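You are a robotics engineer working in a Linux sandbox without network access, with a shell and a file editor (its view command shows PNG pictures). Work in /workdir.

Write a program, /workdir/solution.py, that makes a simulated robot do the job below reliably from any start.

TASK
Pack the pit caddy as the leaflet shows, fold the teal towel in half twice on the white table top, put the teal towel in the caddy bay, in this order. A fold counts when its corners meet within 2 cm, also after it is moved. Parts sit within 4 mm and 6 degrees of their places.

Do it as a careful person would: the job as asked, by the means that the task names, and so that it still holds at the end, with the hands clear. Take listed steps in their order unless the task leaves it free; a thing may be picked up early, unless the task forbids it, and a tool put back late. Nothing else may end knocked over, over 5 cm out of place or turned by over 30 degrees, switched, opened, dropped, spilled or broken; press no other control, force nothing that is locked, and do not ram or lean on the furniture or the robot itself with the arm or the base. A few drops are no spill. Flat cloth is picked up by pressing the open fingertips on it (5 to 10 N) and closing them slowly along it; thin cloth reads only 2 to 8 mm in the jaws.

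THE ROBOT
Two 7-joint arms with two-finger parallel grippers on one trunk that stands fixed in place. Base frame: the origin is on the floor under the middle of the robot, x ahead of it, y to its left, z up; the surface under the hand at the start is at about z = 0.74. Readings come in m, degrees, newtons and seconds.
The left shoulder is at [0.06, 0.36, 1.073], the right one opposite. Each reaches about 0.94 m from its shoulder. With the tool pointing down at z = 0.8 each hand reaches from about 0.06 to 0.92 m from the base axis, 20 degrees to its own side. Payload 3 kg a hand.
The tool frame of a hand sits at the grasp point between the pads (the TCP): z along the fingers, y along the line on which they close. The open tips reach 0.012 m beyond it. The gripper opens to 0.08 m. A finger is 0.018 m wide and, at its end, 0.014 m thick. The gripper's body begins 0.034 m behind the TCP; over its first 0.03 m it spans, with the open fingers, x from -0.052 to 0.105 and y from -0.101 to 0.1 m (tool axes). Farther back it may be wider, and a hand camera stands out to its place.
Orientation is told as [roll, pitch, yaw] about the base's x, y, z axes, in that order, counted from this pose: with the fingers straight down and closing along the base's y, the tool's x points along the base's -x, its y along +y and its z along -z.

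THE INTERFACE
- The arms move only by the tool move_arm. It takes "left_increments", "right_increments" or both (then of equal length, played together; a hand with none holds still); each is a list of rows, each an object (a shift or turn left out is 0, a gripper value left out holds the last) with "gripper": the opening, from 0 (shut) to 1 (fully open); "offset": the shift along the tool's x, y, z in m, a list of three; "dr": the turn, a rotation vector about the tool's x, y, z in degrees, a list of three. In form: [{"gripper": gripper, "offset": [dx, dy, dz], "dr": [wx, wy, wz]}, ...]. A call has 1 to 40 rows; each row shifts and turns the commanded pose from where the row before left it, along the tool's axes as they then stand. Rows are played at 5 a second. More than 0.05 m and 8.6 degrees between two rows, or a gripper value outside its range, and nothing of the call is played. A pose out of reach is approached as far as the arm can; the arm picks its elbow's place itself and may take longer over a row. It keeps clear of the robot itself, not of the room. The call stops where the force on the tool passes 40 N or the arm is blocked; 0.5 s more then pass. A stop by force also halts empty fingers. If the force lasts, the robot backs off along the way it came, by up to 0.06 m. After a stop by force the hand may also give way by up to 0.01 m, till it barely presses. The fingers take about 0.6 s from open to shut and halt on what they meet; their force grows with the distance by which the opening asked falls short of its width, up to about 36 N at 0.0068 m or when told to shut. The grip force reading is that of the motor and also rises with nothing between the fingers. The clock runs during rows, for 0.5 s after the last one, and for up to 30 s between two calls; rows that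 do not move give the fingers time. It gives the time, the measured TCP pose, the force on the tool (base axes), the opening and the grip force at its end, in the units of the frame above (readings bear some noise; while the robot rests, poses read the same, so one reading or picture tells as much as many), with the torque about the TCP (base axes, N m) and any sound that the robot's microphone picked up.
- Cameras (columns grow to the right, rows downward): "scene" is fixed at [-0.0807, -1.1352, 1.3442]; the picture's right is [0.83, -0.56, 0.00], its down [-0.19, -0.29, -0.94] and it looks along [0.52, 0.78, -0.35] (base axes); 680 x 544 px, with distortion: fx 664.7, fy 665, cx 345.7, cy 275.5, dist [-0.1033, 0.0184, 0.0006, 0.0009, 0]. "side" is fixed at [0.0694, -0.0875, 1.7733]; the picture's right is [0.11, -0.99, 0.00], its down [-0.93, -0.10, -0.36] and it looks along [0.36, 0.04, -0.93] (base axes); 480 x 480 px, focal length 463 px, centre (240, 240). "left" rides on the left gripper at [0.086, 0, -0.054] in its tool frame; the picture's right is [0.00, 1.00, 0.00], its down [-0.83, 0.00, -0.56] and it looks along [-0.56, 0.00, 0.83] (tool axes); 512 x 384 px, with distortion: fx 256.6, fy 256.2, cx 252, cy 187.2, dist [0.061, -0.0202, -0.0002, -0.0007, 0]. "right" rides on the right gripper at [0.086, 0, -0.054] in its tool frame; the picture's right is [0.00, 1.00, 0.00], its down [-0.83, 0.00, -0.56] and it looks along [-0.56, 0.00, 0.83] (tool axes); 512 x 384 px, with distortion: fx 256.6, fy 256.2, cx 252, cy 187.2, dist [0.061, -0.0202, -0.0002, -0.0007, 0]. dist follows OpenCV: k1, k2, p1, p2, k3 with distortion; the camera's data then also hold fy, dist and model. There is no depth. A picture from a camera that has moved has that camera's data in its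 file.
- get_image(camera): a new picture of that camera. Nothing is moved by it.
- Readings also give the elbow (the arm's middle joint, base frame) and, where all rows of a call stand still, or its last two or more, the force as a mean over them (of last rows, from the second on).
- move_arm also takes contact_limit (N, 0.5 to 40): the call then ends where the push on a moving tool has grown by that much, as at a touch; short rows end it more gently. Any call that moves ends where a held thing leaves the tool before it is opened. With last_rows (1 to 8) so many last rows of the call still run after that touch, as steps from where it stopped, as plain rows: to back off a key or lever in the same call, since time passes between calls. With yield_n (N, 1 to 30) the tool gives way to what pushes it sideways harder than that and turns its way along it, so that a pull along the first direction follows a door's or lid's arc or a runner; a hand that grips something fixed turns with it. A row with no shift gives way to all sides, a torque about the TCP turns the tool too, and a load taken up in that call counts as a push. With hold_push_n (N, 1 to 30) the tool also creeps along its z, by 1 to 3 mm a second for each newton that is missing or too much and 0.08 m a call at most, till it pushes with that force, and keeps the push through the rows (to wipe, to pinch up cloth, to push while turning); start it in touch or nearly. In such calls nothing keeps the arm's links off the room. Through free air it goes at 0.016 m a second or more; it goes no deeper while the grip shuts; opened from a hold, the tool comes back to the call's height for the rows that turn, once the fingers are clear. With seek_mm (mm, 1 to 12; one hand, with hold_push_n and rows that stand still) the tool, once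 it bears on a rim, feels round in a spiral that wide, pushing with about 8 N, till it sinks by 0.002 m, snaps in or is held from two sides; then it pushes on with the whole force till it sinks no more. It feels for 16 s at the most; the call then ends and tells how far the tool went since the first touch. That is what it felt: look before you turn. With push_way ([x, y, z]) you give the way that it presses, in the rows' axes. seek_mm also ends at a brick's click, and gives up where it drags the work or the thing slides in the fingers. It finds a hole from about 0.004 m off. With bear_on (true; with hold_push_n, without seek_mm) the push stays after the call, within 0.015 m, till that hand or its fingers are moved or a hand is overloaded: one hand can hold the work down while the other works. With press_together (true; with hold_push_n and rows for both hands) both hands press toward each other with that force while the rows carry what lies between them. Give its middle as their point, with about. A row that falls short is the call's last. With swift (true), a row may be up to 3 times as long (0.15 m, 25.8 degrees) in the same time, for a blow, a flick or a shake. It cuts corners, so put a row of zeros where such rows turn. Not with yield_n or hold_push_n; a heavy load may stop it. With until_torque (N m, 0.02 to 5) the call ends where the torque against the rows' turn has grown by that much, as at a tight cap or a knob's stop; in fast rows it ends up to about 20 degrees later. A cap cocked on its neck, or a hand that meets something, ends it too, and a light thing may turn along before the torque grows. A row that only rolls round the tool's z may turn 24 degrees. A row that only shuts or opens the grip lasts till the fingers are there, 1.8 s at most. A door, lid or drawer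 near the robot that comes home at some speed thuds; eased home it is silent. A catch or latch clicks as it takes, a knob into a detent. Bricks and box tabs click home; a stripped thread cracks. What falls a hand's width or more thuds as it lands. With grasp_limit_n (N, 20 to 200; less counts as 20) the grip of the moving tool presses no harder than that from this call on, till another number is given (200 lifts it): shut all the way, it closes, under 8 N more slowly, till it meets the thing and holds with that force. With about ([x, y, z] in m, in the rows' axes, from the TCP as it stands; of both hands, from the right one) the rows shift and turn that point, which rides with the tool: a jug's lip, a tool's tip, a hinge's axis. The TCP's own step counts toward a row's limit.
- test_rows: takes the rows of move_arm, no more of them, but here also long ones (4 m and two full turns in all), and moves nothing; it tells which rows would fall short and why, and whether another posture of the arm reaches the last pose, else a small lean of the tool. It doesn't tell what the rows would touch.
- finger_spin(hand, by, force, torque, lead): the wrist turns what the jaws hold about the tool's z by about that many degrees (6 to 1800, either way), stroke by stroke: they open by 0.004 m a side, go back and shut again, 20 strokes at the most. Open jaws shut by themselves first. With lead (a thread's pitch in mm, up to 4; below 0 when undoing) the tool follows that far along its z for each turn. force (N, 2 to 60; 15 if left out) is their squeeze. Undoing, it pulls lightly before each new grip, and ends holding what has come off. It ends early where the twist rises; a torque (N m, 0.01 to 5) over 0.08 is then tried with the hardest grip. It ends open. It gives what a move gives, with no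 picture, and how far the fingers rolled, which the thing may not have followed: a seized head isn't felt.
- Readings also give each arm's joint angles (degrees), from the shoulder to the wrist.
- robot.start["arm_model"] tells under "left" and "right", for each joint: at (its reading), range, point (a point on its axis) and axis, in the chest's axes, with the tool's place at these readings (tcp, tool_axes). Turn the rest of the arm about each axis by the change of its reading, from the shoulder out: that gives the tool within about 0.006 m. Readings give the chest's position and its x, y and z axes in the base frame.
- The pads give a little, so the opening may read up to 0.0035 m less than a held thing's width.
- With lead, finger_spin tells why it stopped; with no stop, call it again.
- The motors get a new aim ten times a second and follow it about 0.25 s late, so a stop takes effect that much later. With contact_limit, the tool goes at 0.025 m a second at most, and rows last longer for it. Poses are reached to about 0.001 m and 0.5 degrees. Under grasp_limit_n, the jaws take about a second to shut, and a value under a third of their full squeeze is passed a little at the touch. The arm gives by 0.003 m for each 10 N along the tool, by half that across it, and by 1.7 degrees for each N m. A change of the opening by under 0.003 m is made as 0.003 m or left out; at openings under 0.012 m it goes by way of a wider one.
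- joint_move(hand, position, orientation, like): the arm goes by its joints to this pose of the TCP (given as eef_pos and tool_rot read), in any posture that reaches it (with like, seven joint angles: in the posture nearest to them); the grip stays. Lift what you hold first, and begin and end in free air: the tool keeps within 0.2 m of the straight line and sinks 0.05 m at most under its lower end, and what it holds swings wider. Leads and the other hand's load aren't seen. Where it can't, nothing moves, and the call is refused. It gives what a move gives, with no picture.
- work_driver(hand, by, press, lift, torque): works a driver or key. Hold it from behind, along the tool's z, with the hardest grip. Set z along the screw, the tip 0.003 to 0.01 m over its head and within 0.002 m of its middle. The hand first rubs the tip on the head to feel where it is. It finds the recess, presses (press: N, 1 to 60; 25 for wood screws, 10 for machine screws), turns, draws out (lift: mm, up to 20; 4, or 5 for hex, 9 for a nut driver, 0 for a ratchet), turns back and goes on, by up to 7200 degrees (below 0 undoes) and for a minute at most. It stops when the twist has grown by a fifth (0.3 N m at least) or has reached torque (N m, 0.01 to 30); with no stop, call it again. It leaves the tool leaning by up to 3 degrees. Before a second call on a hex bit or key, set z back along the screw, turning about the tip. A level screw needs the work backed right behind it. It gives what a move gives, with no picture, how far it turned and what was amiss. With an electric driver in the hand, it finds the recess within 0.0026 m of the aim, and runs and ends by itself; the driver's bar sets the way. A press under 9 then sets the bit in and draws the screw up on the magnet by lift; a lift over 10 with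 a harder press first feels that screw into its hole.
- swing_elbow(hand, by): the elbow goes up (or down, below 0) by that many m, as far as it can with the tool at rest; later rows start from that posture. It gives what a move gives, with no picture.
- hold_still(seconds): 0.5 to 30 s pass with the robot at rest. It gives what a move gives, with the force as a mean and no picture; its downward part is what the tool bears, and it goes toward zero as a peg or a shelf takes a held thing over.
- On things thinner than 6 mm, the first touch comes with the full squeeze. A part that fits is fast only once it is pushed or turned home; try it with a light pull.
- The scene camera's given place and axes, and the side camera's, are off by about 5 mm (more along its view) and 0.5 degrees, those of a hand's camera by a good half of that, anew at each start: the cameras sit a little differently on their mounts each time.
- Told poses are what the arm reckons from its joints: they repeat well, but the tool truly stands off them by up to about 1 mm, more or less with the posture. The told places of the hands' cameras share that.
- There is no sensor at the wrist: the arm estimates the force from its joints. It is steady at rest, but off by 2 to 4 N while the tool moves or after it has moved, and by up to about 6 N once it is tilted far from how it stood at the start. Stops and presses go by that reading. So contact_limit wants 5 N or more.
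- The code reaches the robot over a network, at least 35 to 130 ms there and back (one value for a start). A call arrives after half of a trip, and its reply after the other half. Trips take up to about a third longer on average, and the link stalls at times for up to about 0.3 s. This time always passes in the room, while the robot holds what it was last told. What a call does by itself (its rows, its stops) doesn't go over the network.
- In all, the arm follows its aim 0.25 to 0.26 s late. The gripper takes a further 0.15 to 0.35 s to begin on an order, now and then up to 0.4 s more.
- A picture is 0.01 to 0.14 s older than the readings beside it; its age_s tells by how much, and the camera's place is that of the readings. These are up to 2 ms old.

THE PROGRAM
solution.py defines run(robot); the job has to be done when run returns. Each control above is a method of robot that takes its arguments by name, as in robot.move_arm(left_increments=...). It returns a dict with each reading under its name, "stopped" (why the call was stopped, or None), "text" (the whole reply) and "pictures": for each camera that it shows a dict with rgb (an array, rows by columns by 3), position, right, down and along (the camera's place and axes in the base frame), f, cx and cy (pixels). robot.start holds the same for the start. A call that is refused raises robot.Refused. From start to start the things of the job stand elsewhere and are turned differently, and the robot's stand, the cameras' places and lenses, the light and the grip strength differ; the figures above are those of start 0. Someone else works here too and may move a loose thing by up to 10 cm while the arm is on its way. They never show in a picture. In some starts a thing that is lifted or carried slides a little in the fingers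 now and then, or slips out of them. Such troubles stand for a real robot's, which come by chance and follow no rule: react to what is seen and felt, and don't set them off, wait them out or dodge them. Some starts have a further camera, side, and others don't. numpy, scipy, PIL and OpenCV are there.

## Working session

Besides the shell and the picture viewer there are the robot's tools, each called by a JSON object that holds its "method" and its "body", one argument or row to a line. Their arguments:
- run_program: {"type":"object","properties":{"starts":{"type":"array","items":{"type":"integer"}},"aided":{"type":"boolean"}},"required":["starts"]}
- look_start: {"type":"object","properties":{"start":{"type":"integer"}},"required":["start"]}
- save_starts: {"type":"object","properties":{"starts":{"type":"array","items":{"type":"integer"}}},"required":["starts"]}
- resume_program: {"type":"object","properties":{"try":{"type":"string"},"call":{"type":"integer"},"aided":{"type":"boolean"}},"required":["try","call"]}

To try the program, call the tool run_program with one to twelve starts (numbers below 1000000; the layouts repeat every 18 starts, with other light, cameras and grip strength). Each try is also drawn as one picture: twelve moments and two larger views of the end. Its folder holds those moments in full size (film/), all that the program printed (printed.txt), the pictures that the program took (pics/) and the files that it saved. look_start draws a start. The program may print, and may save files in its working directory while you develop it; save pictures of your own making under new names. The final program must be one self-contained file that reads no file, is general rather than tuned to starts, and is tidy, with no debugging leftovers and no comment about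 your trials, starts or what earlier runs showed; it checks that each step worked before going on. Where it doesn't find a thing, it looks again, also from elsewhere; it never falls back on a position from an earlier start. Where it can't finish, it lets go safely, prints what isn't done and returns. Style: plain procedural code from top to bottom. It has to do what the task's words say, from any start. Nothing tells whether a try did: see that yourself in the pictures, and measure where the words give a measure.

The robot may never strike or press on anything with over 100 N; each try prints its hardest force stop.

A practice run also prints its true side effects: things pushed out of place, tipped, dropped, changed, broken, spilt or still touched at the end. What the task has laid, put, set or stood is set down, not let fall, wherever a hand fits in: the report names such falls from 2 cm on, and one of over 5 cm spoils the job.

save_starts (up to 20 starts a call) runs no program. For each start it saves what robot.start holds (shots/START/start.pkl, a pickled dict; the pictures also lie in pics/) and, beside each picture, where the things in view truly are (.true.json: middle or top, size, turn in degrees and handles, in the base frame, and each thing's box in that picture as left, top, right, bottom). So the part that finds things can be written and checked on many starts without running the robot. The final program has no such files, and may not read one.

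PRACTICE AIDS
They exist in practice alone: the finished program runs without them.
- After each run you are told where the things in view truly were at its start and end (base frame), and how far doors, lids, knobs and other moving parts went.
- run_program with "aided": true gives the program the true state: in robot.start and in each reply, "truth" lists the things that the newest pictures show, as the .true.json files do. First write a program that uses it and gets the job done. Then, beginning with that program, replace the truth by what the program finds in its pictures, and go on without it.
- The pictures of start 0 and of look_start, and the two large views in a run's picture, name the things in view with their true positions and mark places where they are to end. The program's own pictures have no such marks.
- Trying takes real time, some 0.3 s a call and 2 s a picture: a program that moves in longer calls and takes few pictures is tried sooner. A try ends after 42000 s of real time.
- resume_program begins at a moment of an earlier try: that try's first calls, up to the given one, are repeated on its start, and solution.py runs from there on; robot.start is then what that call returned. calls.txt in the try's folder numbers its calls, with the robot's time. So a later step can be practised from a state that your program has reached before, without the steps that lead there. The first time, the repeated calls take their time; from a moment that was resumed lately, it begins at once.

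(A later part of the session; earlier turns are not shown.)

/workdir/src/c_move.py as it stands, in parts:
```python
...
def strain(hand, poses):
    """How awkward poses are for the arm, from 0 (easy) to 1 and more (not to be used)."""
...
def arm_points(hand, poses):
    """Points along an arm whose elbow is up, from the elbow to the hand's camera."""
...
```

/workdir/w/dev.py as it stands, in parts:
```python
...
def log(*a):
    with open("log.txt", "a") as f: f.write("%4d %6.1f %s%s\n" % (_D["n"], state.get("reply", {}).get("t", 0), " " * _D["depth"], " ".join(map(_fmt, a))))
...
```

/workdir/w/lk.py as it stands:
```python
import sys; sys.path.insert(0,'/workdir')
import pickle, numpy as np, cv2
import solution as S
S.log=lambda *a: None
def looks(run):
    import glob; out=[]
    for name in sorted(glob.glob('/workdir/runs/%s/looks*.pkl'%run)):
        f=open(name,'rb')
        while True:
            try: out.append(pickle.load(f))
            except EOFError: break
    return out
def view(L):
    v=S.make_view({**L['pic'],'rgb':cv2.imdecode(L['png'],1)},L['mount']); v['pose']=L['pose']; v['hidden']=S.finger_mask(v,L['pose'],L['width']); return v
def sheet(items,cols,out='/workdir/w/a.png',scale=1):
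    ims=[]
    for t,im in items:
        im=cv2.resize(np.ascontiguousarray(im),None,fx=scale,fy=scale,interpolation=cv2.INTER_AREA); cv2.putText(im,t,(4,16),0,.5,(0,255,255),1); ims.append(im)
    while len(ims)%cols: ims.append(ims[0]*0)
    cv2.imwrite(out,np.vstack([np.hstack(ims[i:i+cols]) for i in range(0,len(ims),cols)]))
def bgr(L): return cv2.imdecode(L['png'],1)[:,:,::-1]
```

```bash
cd /workdir/w; cat d3.py | head -50; echo ------; cat d4.py | head -40; echo -----; cat d8.py | head -50
```

```text
from d0 import *
from scipy import ndimage
H=S.heading; U=S.unit; W=S.wrap
def turning(o,k): return W(H(np.roll(o,-k,0)-o)-H(o-np.roll(o,k,0)))
def shade(x,tip,inward,r0,r1,half):
    reach,aside=S.lattice(S.span(r0,r1,.003),S.span(-half,half,5)).T
    p=(tip+reach[:,None]*S.direction(H(inward)+aside)-x['lo'])/.001
    v=[ndimage.map_coordinates(b,p.T,order=1,cval=np.nan) for b in x['lb']]
    return np.mean([s.std() for s in v if np.isfinite(s).all()] or .4)
def cands(x):
    o=x['outline']; t=[turning(o,k) for k in (4,8,20,40)]; out=[]
    x['lb']=[np.log(cv2.GaussianBlur(b.astype(np.float32),(0,0),1.3)+.001) for b in x['bright']]
    hull=cv2.convexHull(np.float32(o*1000)); mid=o.mean(0); far=L(o-mid).max(); rel=x['st']['released']
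    if rel is None: rel=[]
    nrm=-S.left_of(U(np.roll(o,-3,0)-np.roll(o,3,0))); B=x['bright'].astype(np.float32)
    at=lambda ds:np.array([[ndimage.map_coordinates(b,((o+nrm*d-x['lo'])/.001).T,order=1,cval=np.nan) for d in ds] for b in B])
    sh=np.log(np.fmax.reduce(at([.022,.025,.028])).mean(0)/np.fmax.reduce(at([.004,.006,.008])).mean(0)).clip(-.1,.5)
    q=at(np.arange(0,.02,.001))<.55; px=(q[0]^q[1]).sum(0)*1.; px[np.isnan(at([0])).any((0,1))]=np.nan
    rim=np.abs(np.nanmean(np.log(at([.003,.004,.005]).mean(1)/at([.010,.012,.014]).mean(1)),0))
    for i in np.flatnonzero((t[1]>25)&(t[1]==ndimage.maximum_filter1d(t[1],21,mode='wrap'))):
        on=np.roll(o,-i,0); (a,wa,ra),(b,wb,rb)=S.straight_run(on),S.straight_run(np.roll(on[::-1],1,0))
        ang=(H(wb)-H(wa))%360; tip=a+wa*np.linalg.lstsq(np.c_[wa,-wb],b-a,rcond=None)[0][0]; inw=S.direction(H(wa)+ang/2); miss=L(o-tip).min()
        sq=np.exp(-((ang-92)/18)**2)*S.ramp(miss,.008,.004)*(.4+.3*S.ramp(ra,.016,.05)+.3*S.ramp(rb,.016,.05))
        if sq<.25: tip,inw=on[0],S.left_of(U(on[12]-on[-12]))
        d=L(x['true'][:,:2]-tip)
        ex={}
        for nm,arr_ in (('sh',sh),('px',px),('rim',rim)):
            fl=[np.nanmean(np.roll(arr_,-i)[k]) for k in (slice(0,14),slice(-14,None),np.arange(-4,5))]; fl=np.nan_to_num(fl,nan=np.nanmean(arr_) if np.isfinite(arr_).any() else 0)
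            ex[nm+'min'],ex[nm+'max'],ex[nm+'tip'],ex[nm+'mean']=min(fl[:2]),max(fl[:2]),fl[2],np.mean(fl[:2])
        out.append(dict(**ex,i=i,tip=tip,inward=inw,t4=t[0][i],t8=t[1][i],t20=t[2][i],t40=t[3][i],sq=sq,ang=ang,miss=min(miss,.02),rmin=min(ra,rb),rmax=max(ra,rb),sd=shade(x,tip,inw,.012,.065,25),sd2=shade(x,tip,inw,.008,.03,15),
            hull=cv2.pointPolygonTest(hull,(on[0]*1000).tolist(),True),far=L(tip-mid),farr=L(tip-mid)/far,rel=min([L(tip-s) for s in rel]+[.2]),
            ahead=0 if x['st']['way'] is None else (tip-mid)@x['st']['way'],area=S.area_of(o),id=int(d.argmin()) if d.min()<.025 else -1,nd=int((d<.04).sum()),d=d.min()))
    del x['lb']; return out
if __name__=='__main__':
    E=[x for x in D if x['act']!='none' and not x['st']['folds']]
    for x in E: x['c']=cands(x)
    vis=np.array([x['vis']<.015 for x in E]); got=np.array([[any(c['id']==k for c in x['c']) for k in range(4)] for x in E])
    print(len(E),'recall',got[vis].mean(),'cands',np.mean([len(x['c']) for x in E]),'long avail',((got[:,0]&got[:,3])|(got[:,1]&got[:,2])).mean(), 'has released',np.mean([x['st']['released'] is not None for x in E]))
    for x in D:
        x.pop('bright'); x.pop('corners')
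    sys.setrecursionlimit(100000); pickle.dump(D,open('ds_all.pkl','wb'))
------
from lk import *; from lg import *
from itertools import combinations
from collections import Counter
D=pickle.load(open('ds_all.pkl','rb')); E=[x for x in D if 'c' in x]; C=[c for x in E for c in x['c']]; R=S.ramp; L=S.length; H=S.heading; W=S.wrap
g=lambda k: np.array([c[k] for c in C],float); y=(g('id')>=0)*1.
F={k:g(k) for k in 't4 t8 t20 t40 sq miss rmin rmax far farr area ahead'.split()+[a+b for a in ('sh','px','rim') for b in ('min','max','tip','mean')]}
F.update(sd=np.log(g('sd')+.01),sd2=np.log(g('sd2')+.01),hull=R(g('hull'),0,10),rel=R(g('rel'),.07,.04),t4r=R(g('t4'),20,70),t8r=R(g('t8'),30,90),t20r=R(g('t20'),30,120),t40r=R(g('t40'),90,150),t4m=g('t4')/g('t8'),aa=np.abs(g('ahead')))
print(len(y),y.mean()); use,w,p=greedy(F,y,7)
for c,q in zip(C,p): c['p']=q
print('acc',((p>.5)==y).mean(), np.histogram(p,[0,.1,.3,.5,.7,.9,1])[0])
P=[]
for x in E:
    x['P']=[]; o=x['outline']
    for a,b in combinations(x['c'],2):
        gap=b['tip']-a['tip']
        if L(gap)<.1: continue
        ids=a['id'],b['id']; kind='nn' if max(ids)<0 else 'cn' if min(ids)<0 else {1:'short',3:'long',2:'diag',0:'same'}[ids[0]^ids[1]]
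        off=(o-a['tip'])@S.left_of(S.unit(gap)); sides=sorted([off.max(),-off.min()]); arc=(b['i']-a['i'])*.002; arc=min(arc,len(o)*.002-arc)
        an=[W(H(gap)-H(a['inward'])),-W(H(-gap)-H(b['inward']))]
        x['P'].append(dict(a=a,b=b,kind=kind,d=L(gap),smin=sides[0],smax=sides[1],arc=arc,amin=min(np.abs(an)),amax=max(np.abs(an)),asum=abs(sum(an)),nrel=int(a['rel']<.06)+int(b['rel']<.06),sp=x['st']['spacing'] or 0,area=a['area'],ext=L(o[::5,None]-o[::5]).max()))
    P+=x['P']
Q=[q for q in P if q['kind'] in('long','short','diag')]; g=lambda k,Q=P: np.array([q[k] for q in Q],float)
def feats(Q):
    d=g('d',Q); sp=g('sp',Q); n=g('nrel',Q)
    return dict(d=d,d29=R(d,.275,.3),d40=R(d,.39,.415),d20=R(d,.2,.27),smin=g('smin',Q),sminr=R(g('smin',Q),.02,.08),smax=g('smax',Q),arc=g('arc',Q),arc30=R(g('arc',Q),.27,.32),arc42=R(g('arc',Q),.41,.47),amin=g('amin',Q),amax=g('amax',Q),asum=g('asum',Q),asumr=R(g('asum',Q),40,80),area=g('area',Q),dext=d/g('ext',Q),dextr=R(d/g('ext',Q),.85,1),
      both_diag=(n==2)*(sp>.39),one_diag=(n==1)*(sp>.39),none_diag=(n==0)*(sp>.39),one=(n==1)*1.,one_long=(n==1)*(sp>.29)*(sp<.39),one_short=(n==1)*(sp>.19)*(sp<.27))
FQ,FP=feats(Q),feats(P); pr={}
for kind in ('long','diag'):
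    use,w,_=greedy(FQ,np.array([q['kind']==kind for q in Q])*1.,6); pr[kind]=1/(1+np.exp(-np.c_[np.c_[tuple(FP[k] for k in use)],np.ones(len(P))]@w))
for q,l,d in zip(P,pr['long'],pr['diag']): q['v']=q['a']['p']*q['b']['p']*(.5+.5*l-.25*d)
print(Counter(max(x['P'],key=lambda q:q['v'])['kind'] for x in E if x['P']))
print('096',Counter(max(x['P'],key=lambda q:q['v'])['kind'] for x in E if x['P'] and x['run'][:3]=='096' and x['act']!='F'),Counter(x['act'] for x in E if x['run'][:3]=='096'))
O=[]
for x in E:
    if len(x['picks'])==2 and x['next'] and x['sp'] and x['P']:
        e=lambda q:min(max(L(q['a']['tip']-x['picks'][i][:2]),L(q['b']['tip']-x['picks'][1-i][:2])) for i in (0,1))
        q=min(x['P'],key=e)
        if e(q)<.04: q['out']=S.area_of(x['next']['outline']); q['nextact']=x['next']['act']; q['got']=x['sp']; O.append(q)
print(len(O))
for kind in ('long','short','cn','nn','diag'):
-----
from d0 import *; from mp import omap
sheet([('%s %d'%(x['run'],x['n']),omap(x['run'],[x['outline']])) for x in D if x['run'][:3]=='096' and (int(x['run'][-2:]),x['n']) in ((39,774),(39,803),(42,944),(46,765),(41,743),(38,995))],3)
```

```bash
cd /workdir/w; cat > t30.py <<'E'
from lk import *
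for p in ([.44,.42,1.08,0,20,0],[.35,.32,.85,0,12,0],[.35,.32,.9,0,12,0],[.35,.32,1.04,0,12,0],[.42,.25,1.04,0,25,0],[.42,.18,1.04,0,25,0],[.42,.0,1.04,0,25,0],[.36,.295,1.10,0,-3,-90],[.36,.1,1.10,0,-3,-90],[.36,0,1.10,0,-3,-90],[.36,-.1,1.10,0,-3,-90],[.46,.295,1.10,0,-3,-90],[.52,.295,1.10,0,-3,-90],[.48,-.19,1.22,0,-15,-90],[.48,.11,1.22,0,-15,-90],[.48,.25,1.14,0,-15,-90],[.48,-.05,1.14,0,-15,-90]):
    p=np.array(p,float); print(p, S.arm_points('left',p)[0].round(3), round(S.strain('left',p),2))
E
python3 t30.py; grep -h -A1 BLOCK ../runs/096_*/log.txt | grep -v '^--' | cut -c1-210 | sed 's/  */ /g' | head -40
```

```text
[ 0.44  0.42  1.08  0.   20.    0.  ] [0.051 0.359 1.4  ] 0.0
[ 0.35  0.32  0.85  0.   12.    0.  ] [0.092 0.356 1.398] 0.7
[ 0.35  0.32  0.9   0.   12.    0.  ] [0.032 0.363 1.399] 0.69
[ 0.35  0.32  1.04  0.   12.    0.  ] [-0.066  0.374  1.374] 0.37
[ 0.42  0.25  1.04  0.   25.    0.  ] [0.072 0.357 1.4  ] 0.0
[ 0.42  0.18  1.04  0.   25.    0.  ] [0.092 0.348 1.398] 0.0
[ 0.42  0.    1.04  0.   25.    0.  ] [0.155 0.288 1.378] 0.0
[  0.36    0.295   1.1     0.     -3.    -90.   ] [-0.111  0.388  1.35 ] 0.3
[  0.36   0.1    1.1    0.    -3.   -90.  ] [-0.003  0.412  1.39 ] 0.0
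[  0.36   0.     1.1    0.    -3.   -90.  ] [0.054 0.366 1.4  ] 0.0
[  0.36  -0.1    1.1    0.    -3.   -90.  ] [0.099 0.302 1.393] 0.0
[  0.46    0.295   1.1     0.     -3.    -90.   ] [-0.007  0.369  1.393] 0.0
[  0.52    0.295   1.1     0.     -3.    -90.   ] [0.054 0.361 1.4  ] 0.0
[  0.48  -0.19   1.22   0.   -15.   -90.  ] [0.174 0.227 1.349] 0.52
[  0.48   0.11   1.22   0.   -15.   -90.  ] [0.046 0.366 1.4  ] 0.0
[  0.48   0.25   1.14   0.   -15.   -90.  ] [0.009 0.365 1.396] 0.0
[  0.48  -0.05   1.14   0.   -15.   -90.  ] [0.119 0.311 1.391] 0.0
 548 853.0 BLOCK [0.0507, 0.4798, 1.377] [0.071, -0.373, 1.399] [-127. 28. 128. 132. -19. 87. 11.] [-10. -12. -7. 128. -8. 81. -19.]
 548 853.0 STOP stopped in row 9 (left hand): the arm was blocked; the commanded pose is now the measured one [] [l, [0.4441 0.403 1.0788], [1.1 2.9 2.1], 0.0799] [r, [ 0.4506 -0.5113 1.0795], [ 0.9 -0.6 -0.
 713 1128.9 BLOCK [0.0459, 0.477, 1.377] [0.0832, -0.338, 1.398] [ 52. -28. -48. 165. -29. 52. 29.] [-44. -13. 23. 128. -2. 82. -22.]
 713 1128.9 STOP stopped in row 4 (left hand): the arm was blocked (forearm on something outside); the commanded pose is now the measured one [] [l, [0.3454 0.3178 0.9023], [-0.8 1.6 1.3], 0.0255] [r, [ 0.440
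 735 1156.1 BLOCK [-0.0669, 0.4881, 1.345] [0.1529, -0.3172, 1.383] [ 36. -47. -19. 154. -14. 71. -55.] [-11. 5. 46. 110. -3. 66. -47.]
 735 1156.1 STOP stopped in row 6 (left hand): the arm was blocked (forearm on something outside); the commanded pose is now the measured one [] [l, [0.3641 0.2789 1.0943], [ 0.6 1. -0.9], 0.0799] [r, [ 0.534
1185 2046.5 BLOCK [0.0918, 0.4879, 1.372] [0.1261, -0.407, 1.389] [-105. 31. 130. 148. -21. 62. 42.] [ -9. -0. -26. 116. -12. 82. -31.]
1185 2046.5 STOP stopped in row 10 (left hand): the arm was blocked (forearm on something outside); the commanded pose is now the measured one [] [l, [0.4067 0.196 1.008 ], [0.2 1.4 0.3], 0.0799]
1189 2055.5 BLOCK [0.0439, 0.4868, 1.373] [0.0679, -0.3842, 1.399] [-123. 32. 138. 151. -20. 63. 32.] [ -2. -12. -16. 128. -10. 83. -15.]
1189 2055.5 STOP stopped in row 6 (left hand): the arm was blocked; the commanded pose is now the measured one [] [l, [0.4062 0.2636 1.0072], [-0.6 0.6 0.6], 0.0799]
 530 776.0 BLOCK [0.307, 0.1969, 1.211] [0.2533, -0.3681, 1.336] [ 28. 51. 21. 96. -3. 30. -71.] [-15. 23. 30. 153. 22. -7. -57.]
 530 776.0 STOP stopped in row 1 (left hand): the arm was blocked (forearm on the other arm); the commanded pose is now the measured one [] [r, [ 0.4809 -0.2468 0.7835], [ 0.4 -0.4 0.9], 0.0446]
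 531 776.7 BLOCK [0.307, 0.1972, 1.212] [0.257, -0.3691, 1.333] [ 28. 51. 21. 96. -3. 30. -71.] [-14. 24. 29. 153. 22. -7. -57.]
 531 776.7 STOP stopped in row 4 (right hand): the arm was blocked (forearm on the other arm); the commanded pose is now the measured one [] [r, [ 0.4812 -0.2471 0.7798], [ 0.6 0. -0.9], 0.0397, [-0.11 0
 538 784.5 BLOCK [0.3069, 0.197, 1.211] [0.259, -0.3689, 1.332] [ 28. 51. 21. 96. -3. 30. -71.] [-14. 24. 29. 153. 19. -8. -55.]
 538 784.5 STOP stopped in row 1 (left hand): the arm was blocked (arm near the other arm); the commanded pose is now the measured one [] [r, [ 0.4811 -0.2464 0.7775], [ 0. -0.3 0.6], 0.0451]
 861 1391.2 BLOCK [0.0809, 0.4248, 1.392] [0.0861, -0.3329, 1.397] [ 55. -18. -42. 155. -12. 51. 24.] [-48. -14. 27. 128. -2. 83. -23.]
 861 1391.2 STOP stopped in row 5 (left hand): the arm was blocked (forearm on something outside); the commanded pose is now the measured one [] [l, [0.3986 0.2659 0.93 ], [-0.5 -0.4 -0.2], 0.0258] [r, [ 0.440
 863 1394.5 BLOCK [0.071, 0.4352, 1.391] [0.0861, -0.3329, 1.397] [ 54. -21. -40. 154. -13. 54. 25.] [-48. -14. 27. 128. -2. 82. -23.]
 863 1394.5 STOP stopped in row 3 (left hand): the arm was blocked (forearm on something outside); the commanded pose is now the measured one [] [l, [0.3985 0.2665 0.9462], [0.1 0.9 0.9], 0.0258]
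 882 1413.8 BLOCK [-0.031, 0.4288, 1.379] [0.1051, -0.3141, 1.393] [ 31. -35. -8. 149. -8. 69. -39.] [-21. -6. 46. 119. 2. 67. -43.]
 882 1413.8 STOP stopped in row 4 (left hand): the arm was blocked (forearm on something outside); the commanded pose is now the measured one [] [l, [0.3857 0.2356 1.083 ], [-0.1 -0.2 0.9], 0.08] [r, [ 0.5315 
 959 1590.4 BLOCK [0.1319, 0.3281, 1.39] [0.2691, -0.162, 1.228] [-35. -1. 56. 165. -63. 4. 80.] [ 42. 47. 4. 82. -17. 44. -121.]
 959 1590.4 STOP stopped in row 1 (left hand): the arm was blocked (arm near the robot's body); the commanded pose is now the measured one [] [l, [0.3714 0.1782 0.8476], [0.6 1.3 0.4], 0.0025] [r, [0.598 0.16
1306 2408.8 BLOCK [0.2562, 0.2611, 1.315] [0.2111, -0.3051, 1.357] [ 15. 29. 34. 147. 59. -11. -84.] [ 2. 16. 36. 153. 27. 4. -76.]
1306 2408.8 STOP stopped in row 4 (left hand): the arm was blocked (arm near the other arm); the commanded pose is now the measured one [] [r, [ 0.4 -0.0851 0.8137], [3.3 0.6 0.4], 0.0449]
1310 2415.7 BLOCK [0.256, 0.262, 1.315] [0.2589, -0.2939, 1.324] [ 14. 29. 34. 147. 59. -11. -84.] [ 7. 27. 31. 151. 22. -4. -74.]
1310 2415.7 STOP stopped in row 1 (right hand): the arm was blocked; the commanded pose is now the measured one [] [r, [ 0.3985 -0.0861 0.7653], [2.1 0.5 0.5], 0.0449]
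1311 2417.3 BLOCK [0.2568, 0.2629, 1.315] [0.2611, -0.2939, 1.321] [ 14. 29. 34. 147. 59. -11. -84.] [ 7. 27. 30. 151. 22. -4. -75.]
1311 2417.3 STOP stopped in row 4 (right hand): the arm was blocked (arm near the other arm); the commanded pose is now the measured one [] [r, [ 0.3989 -0.0861 0.7625], [ 1.4 -0.2 0.4], 0.0401, [ 0.1 0.2
 709 1150.9 BLOCK [0.342, 0.3291, 1.235] [0.2451, -0.2681, 1.326] [ -0. 46. 23. 105. -4. 34. -98.] [ 15. 26. 30. 122. -50. 32. 80.]
 709 1150.9 STOP stopped in row 2 (left hand): the arm was blocked (forearm on the other arm); the commanded pose is now the measured one [] [l, [0.6365 0.0989 0.7579], [ 0.8 -0.4 -0.2], 0.0448, [-0.1 -0.15 
 701 1024.4 BLOCK [-0.01, 0.4831, 1.367] [0.0618, -0.3991, 1.397] [ 41. -36. -35. 162. -20. 63. 24.] [ 10. -14. -28. 128. -12. 83. -13.]
 701 1024.4 STOP stopped in row 6 (left hand): the arm was blocked; the commanded pose is now the measured one [] [l, [0.3523 0.3175 0.9718], [ 0.2 0.8 -0.7], 0.0256] [r, [ 0.4404 -0.5198 1.0798], [ 1.3 -1.4 
 722 1049.8 BLOCK [-0.052, 0.49, 1.351] [0.1201, -0.328, 1.392] [ 42. -46. -17. 154. -14. 73. -36.] [ 34. -3. -5. 118. -2. 66. -41.]
 722 1049.8 STOP stopped in row 4 (left hand): the arm was blocked (forearm on something outside); the commanded pose is now the measured one [] [l, [0.3496 0.2493 1.0866], [-1.2 2.9 -0.6], 0.0798] [r, [ 0.528
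```

```bash
cd /workdir/w; cat > t31.py <<'E'
import glob,re,sys,numpy as np
np.set_printoptions(suppress=True,linewidth=200)
num=lambda s:np.array([float(x) for x in re.findall(r'-?\d+\.?\d*(?:e-?\d+)?',s)])
for f in sorted(sum([glob.glob('../runs/%s_*/log.txt'%r) for r in sys.argv[1:]],[])):
    T=None
    for l in open(f):
        if ' TRUE ' in l: T=num(l.split('TRUE')[1])[:12].reshape(4,3)
        if ' RECT ' in l:
            v=num(l.split('RECT')[1].split('->')[0])
            if v[0]>340:
                u=(T[3]+T[2]-T[0]-T[1])[:2]; u/=np.linalg.norm(u); n=np.array([-u[1],u[0]])
                g=[T[0]-T[1],T[3]-T[2]]
                print(f[8:19],l[:4],v,'ok ' if 'None' not in l else 'REJ',[round(np.linalg.norm(x)*1000) for x in g],'lat',[round(x[:2]@u*1000) for x in g],'acr',[round(x[:2]@n*1000) for x in g],'z',((T[:,2]-.74)*1000).round())
E
python3 t31.py 096
```

```text
096_start38  646 [394.  133.  395.  131.    5.2] ok  [6, 13] lat [-2, -3] acr [6, 5] z [ 3.  1. 12.  1.]
096_start39  498 [388.  135.  397.  136.    4.6] ok  [9, 9] lat [-7, -5] acr [-5, -3] z [ 2.  3. 11.  5.]
096_start39  854 [388.  131.  394.  136.    7.5] ok  [7, 15] lat [7, -7] acr [1, 3] z [ 2.  1.  1. 14.]
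096_start40  495 [389. 130. 395. 134.   7.] ok  [6, 17] lat [2, -9] acr [-5, -12] z [ 6.  9.  5. 12.]
096_start40  650 [407.  136.  388.  130.   15.8] REJ [19, 31] lat [-9, -31] acr [13, -2] z [ 1. 12.  6.  4.]
096_start40  801 [393.  131.  396.  136.    7.7] ok  [17, 14] lat [0, -14] acr [-14, -2] z [ 4. 14.  5.  2.]
096_start41  486 [397.  136.  395.  136.    7.3] ok  [9, 4] lat [3, 2] acr [-7, -3] z [5. 8. 1. 2.]
096_start42  780 [394.  136.  393.  136.    9.7] REJ [12, 4] lat [-10, 0] acr [-4, -4] z [ 5. 10.  2.  1.]
096_start42 1002 [392.  135.  394.  138.    7.8] ok  [8, 12] lat [-5, -9] acr [-6, -7] z [ 2.  5.  8. 10.]
096_start43  674 [392.  135.  389.  138.    6.9] ok  [30, 5] lat [-19, 0] acr [-23, -5] z [4. 1. 3. 4.]
096_start43 1026 [388.  126.  403.  154.   11.6] REJ [35, 53] lat [-32, -16] acr [14, 51] z [1. 6. 1. 1.]
096_start43 1078 [394.  135.  395.  130.    6.1] ok  [32, 8] lat [-19, -4] acr [26, 7] z [ 9. 10.  3.  1.]
096_start43 1256 [393.  132.  395.  130.    6.3] ok  [25, 12] lat [-15, -7] acr [19, 10] z [ 1.  7. 13. 10.]
096_start44  688 [395.  133.  393.  133.    5.7] ok  [6, 19] lat [-5, 5] acr [-2, -16] z [ 3.  5. 24. 15.]
096_start44  797 [389.  135.  390.  129.    6.5] ok  [19, 5] lat [-12, -2] acr [-11, -5] z [ 5. 15.  1.  2.]
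096_start45  455 [394.  132.  393.  133.    3.9] ok  [9, 8] lat [-6, -3] acr [7, 6] z [4. 3. 9. 5.]
096_start45  696 [403.  136.  393.  132.   10.9] REJ [23, 27] lat [-20, -12] acr [2, 24] z [ 4. 15.  1.  4.]
096_start45  815 [395.  136.  390.  136.    5.2] ok  [10, 11] lat [-7, 0] acr [6, 7] z [ 3.  1. 12.  3.]
096_start46  523 [388. 133. 397. 134.   7.] ok  [11, 9] lat [-8, -7] acr [5, 6] z [1. 6. 2. 1.]
096_start46  835 [393. 135. 381. 138.   8.] ok  [7, 9] lat [2, -5] acr [3, -8] z [16. 10.  3.  4.]
096_start48  621 [391.  134.  393.  132.    5.3] ok  [5, 21] lat [-1, -15] acr [4, -9] z [ 8.  5.  2. 15.]
096_start48 1147 [392.  134.  399.  130.   12.1] REJ [4, 15] lat [-2, -14] acr [3, 6] z [1. 1. 6. 6.]
096_start48 1200 [388.  131.  396.  130.   12.7] REJ [5, 37] lat [-3, -19] acr [4, 32] z [ 1.  1.  5. 11.]
096_start49 1002 [399.  128.  393.  136.    7.2] ok  [22, 16] lat [-22, -8] acr [-5, 13] z [1. 4. 7. 1.]
```

```bash
cd /workdir/w; cat > t32.py <<'E'
import glob,re,sys,numpy as np
np.set_printoptions(suppress=True,linewidth=200)
num=lambda s:np.array([float(x) for x in re.findall(r'-?\d+\.?\d*(?:e-?\d+)?',s)])
for f in sorted(sum([glob.glob('../runs/%s_*/log.txt'%r) for r in sys.argv[1:]],[])):
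    pend=None; var=''
    for l in open(f):
        if ' VARIANT ' in l: var='V'+l.split('VARIANT')[1].strip(); order=None
        if ' DRAW ' in l: var=' d'+l.split('DRAW')[1].strip()
        if ' GAP ' in l and 'none' not in l:
            v=num(l.split('GAP')[1]); c=v[1:].reshape(4,3)
            if v[0]<80: pend='%s %s %-7s %-5s %3d  along %s lat %s z %s'%(f[17:19],l[:4],var,l.split('GAP')[1].split()[0],v[0],*[' '.join('%4d'%q for q in c[:,k]) for k in range(3)])
            var=''
        if ' RECT ' in l and pend: print(pend,num(l.split('RECT')[1].split('->')[0])); pend=None
E
python3 t32.py 096
```

```text
38  672 V2      table  21  along   -7    0   10   -4 lat    4    0   -7    2 z    8    8    1    6 [204.  144.  201.  137.    6.2]
38  693         table  20  along   -6    1    8   -4 lat    4    0   -8    3 z    8    8    1    7 [204.  143.  201.  137.    6.3]
38  723         bay    13  along   -3    0    5   -3 lat    2    2   -6    2 z   12   14    5   11 [202. 141. 205. 137.   4.]
40  827 V2      table  25  along    1   -8   -6   14 lat   -5    7    3   -5 z    5   10    1    6 [200.  140.  200.  137.    5.9]
40  844         table  21  along    4   -7   -7   11 lat   -5    7    3   -4 z    5   10    1    6 [199.  139.  200.  137.    6.8]
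40  870         bay     9  along    2   -2   -4    3 lat   -1    3    1   -2 z   11   11    5    6 [204.  140.  203.  139.    3.3]
43  706 V2      table  18  along    7   -4   -3    0 lat   -2   -6    2    6 z    1    9   14   15 [200. 143. 199. 136.   4.]
43  731         table  17  along    7   -3   -3   -1 lat    1   -7    2    5 z    1    9   14   15 [200.  144.  197.  135.    3.8]
43  756         bay    17  along    5   -3   -1   -1 lat   -1   -5    3    4 z    5   13   18   20 [202.  141.  205.  139.    2.8]
43 1282 V1      table  43  along    8   17  -21   -4 lat    5  -16    4    8 z    9   15    9    2 [207.  135.  205.  140.    7.5]
45  480 V1      table  24  along   -5   14    0   -8 lat   -7    3    9   -5 z    1    2    8    6 [203.  143.  197.  138.   10.9]
45  505         table  24  along   -2   12   -4   -6 lat   -9    9    8   -8 z    1    2    7    5 [204.  144.  196.  138.    9.8]
45  530         bay    12  along   -2    6   -2   -3 lat   -2    4    1   -2 z    6    6   15   12 [204.  143.  201.  139.    2.3]
45  842 V2      table  14  along   -4    2    7   -4 lat   -3   -2   -2    7 z    5    7    1    2 [205.  139.  196.  140.    2.6]
45  866         table  15  along   -3    3    6   -7 lat   -3   -1   -2    5 z    6    7    1    1 [200.  139.  196.  139.    4.5]
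45  890         bay     8  along   -3    3    1   -1 lat   -3    0   -2    4 z   10   11    5    6 [202.  140.  201.  139.    1.8]
46  550 V2      table  13  along   -6    0    7   -1 lat    0   -2   -4    6 z    1    9    1    2 [201.  138.  198.  138.    4.7]
46  574         table  13  along   -5    1    7   -3 lat    0   -2   -4    6 z    1   10    1    2 [201.  138.  198.  138.    4.3]
46  599         bay    73  along  -19   52  -15  -18 lat    0   -2   -2    5 z    6   22    5    8 [198.  140.  205.  138.    4.9]
48  657 V1      table  26  along   -7   -8   -2   17 lat    0   -2    0    2 z    8    6    1    1 [199.  138.  199.  138.    2.7]
48  681         table  21  along   -5   -6   -1   12 lat   -1   -4    0    5 z   11   10    1    1 [201.  138.  196.  137.    2.9]
48  710         bay    15  along   -2   -1    0    4 lat   -1   -1    2    1 z   19   17    9    5 [204.  140.  201.  139.    2.4]
49 1028 V1      table  53  along    7   28  -10  -24 lat    1    2    7  -10 z    9   12    2   10 [218.  137.  203.  138.   11.8]
```

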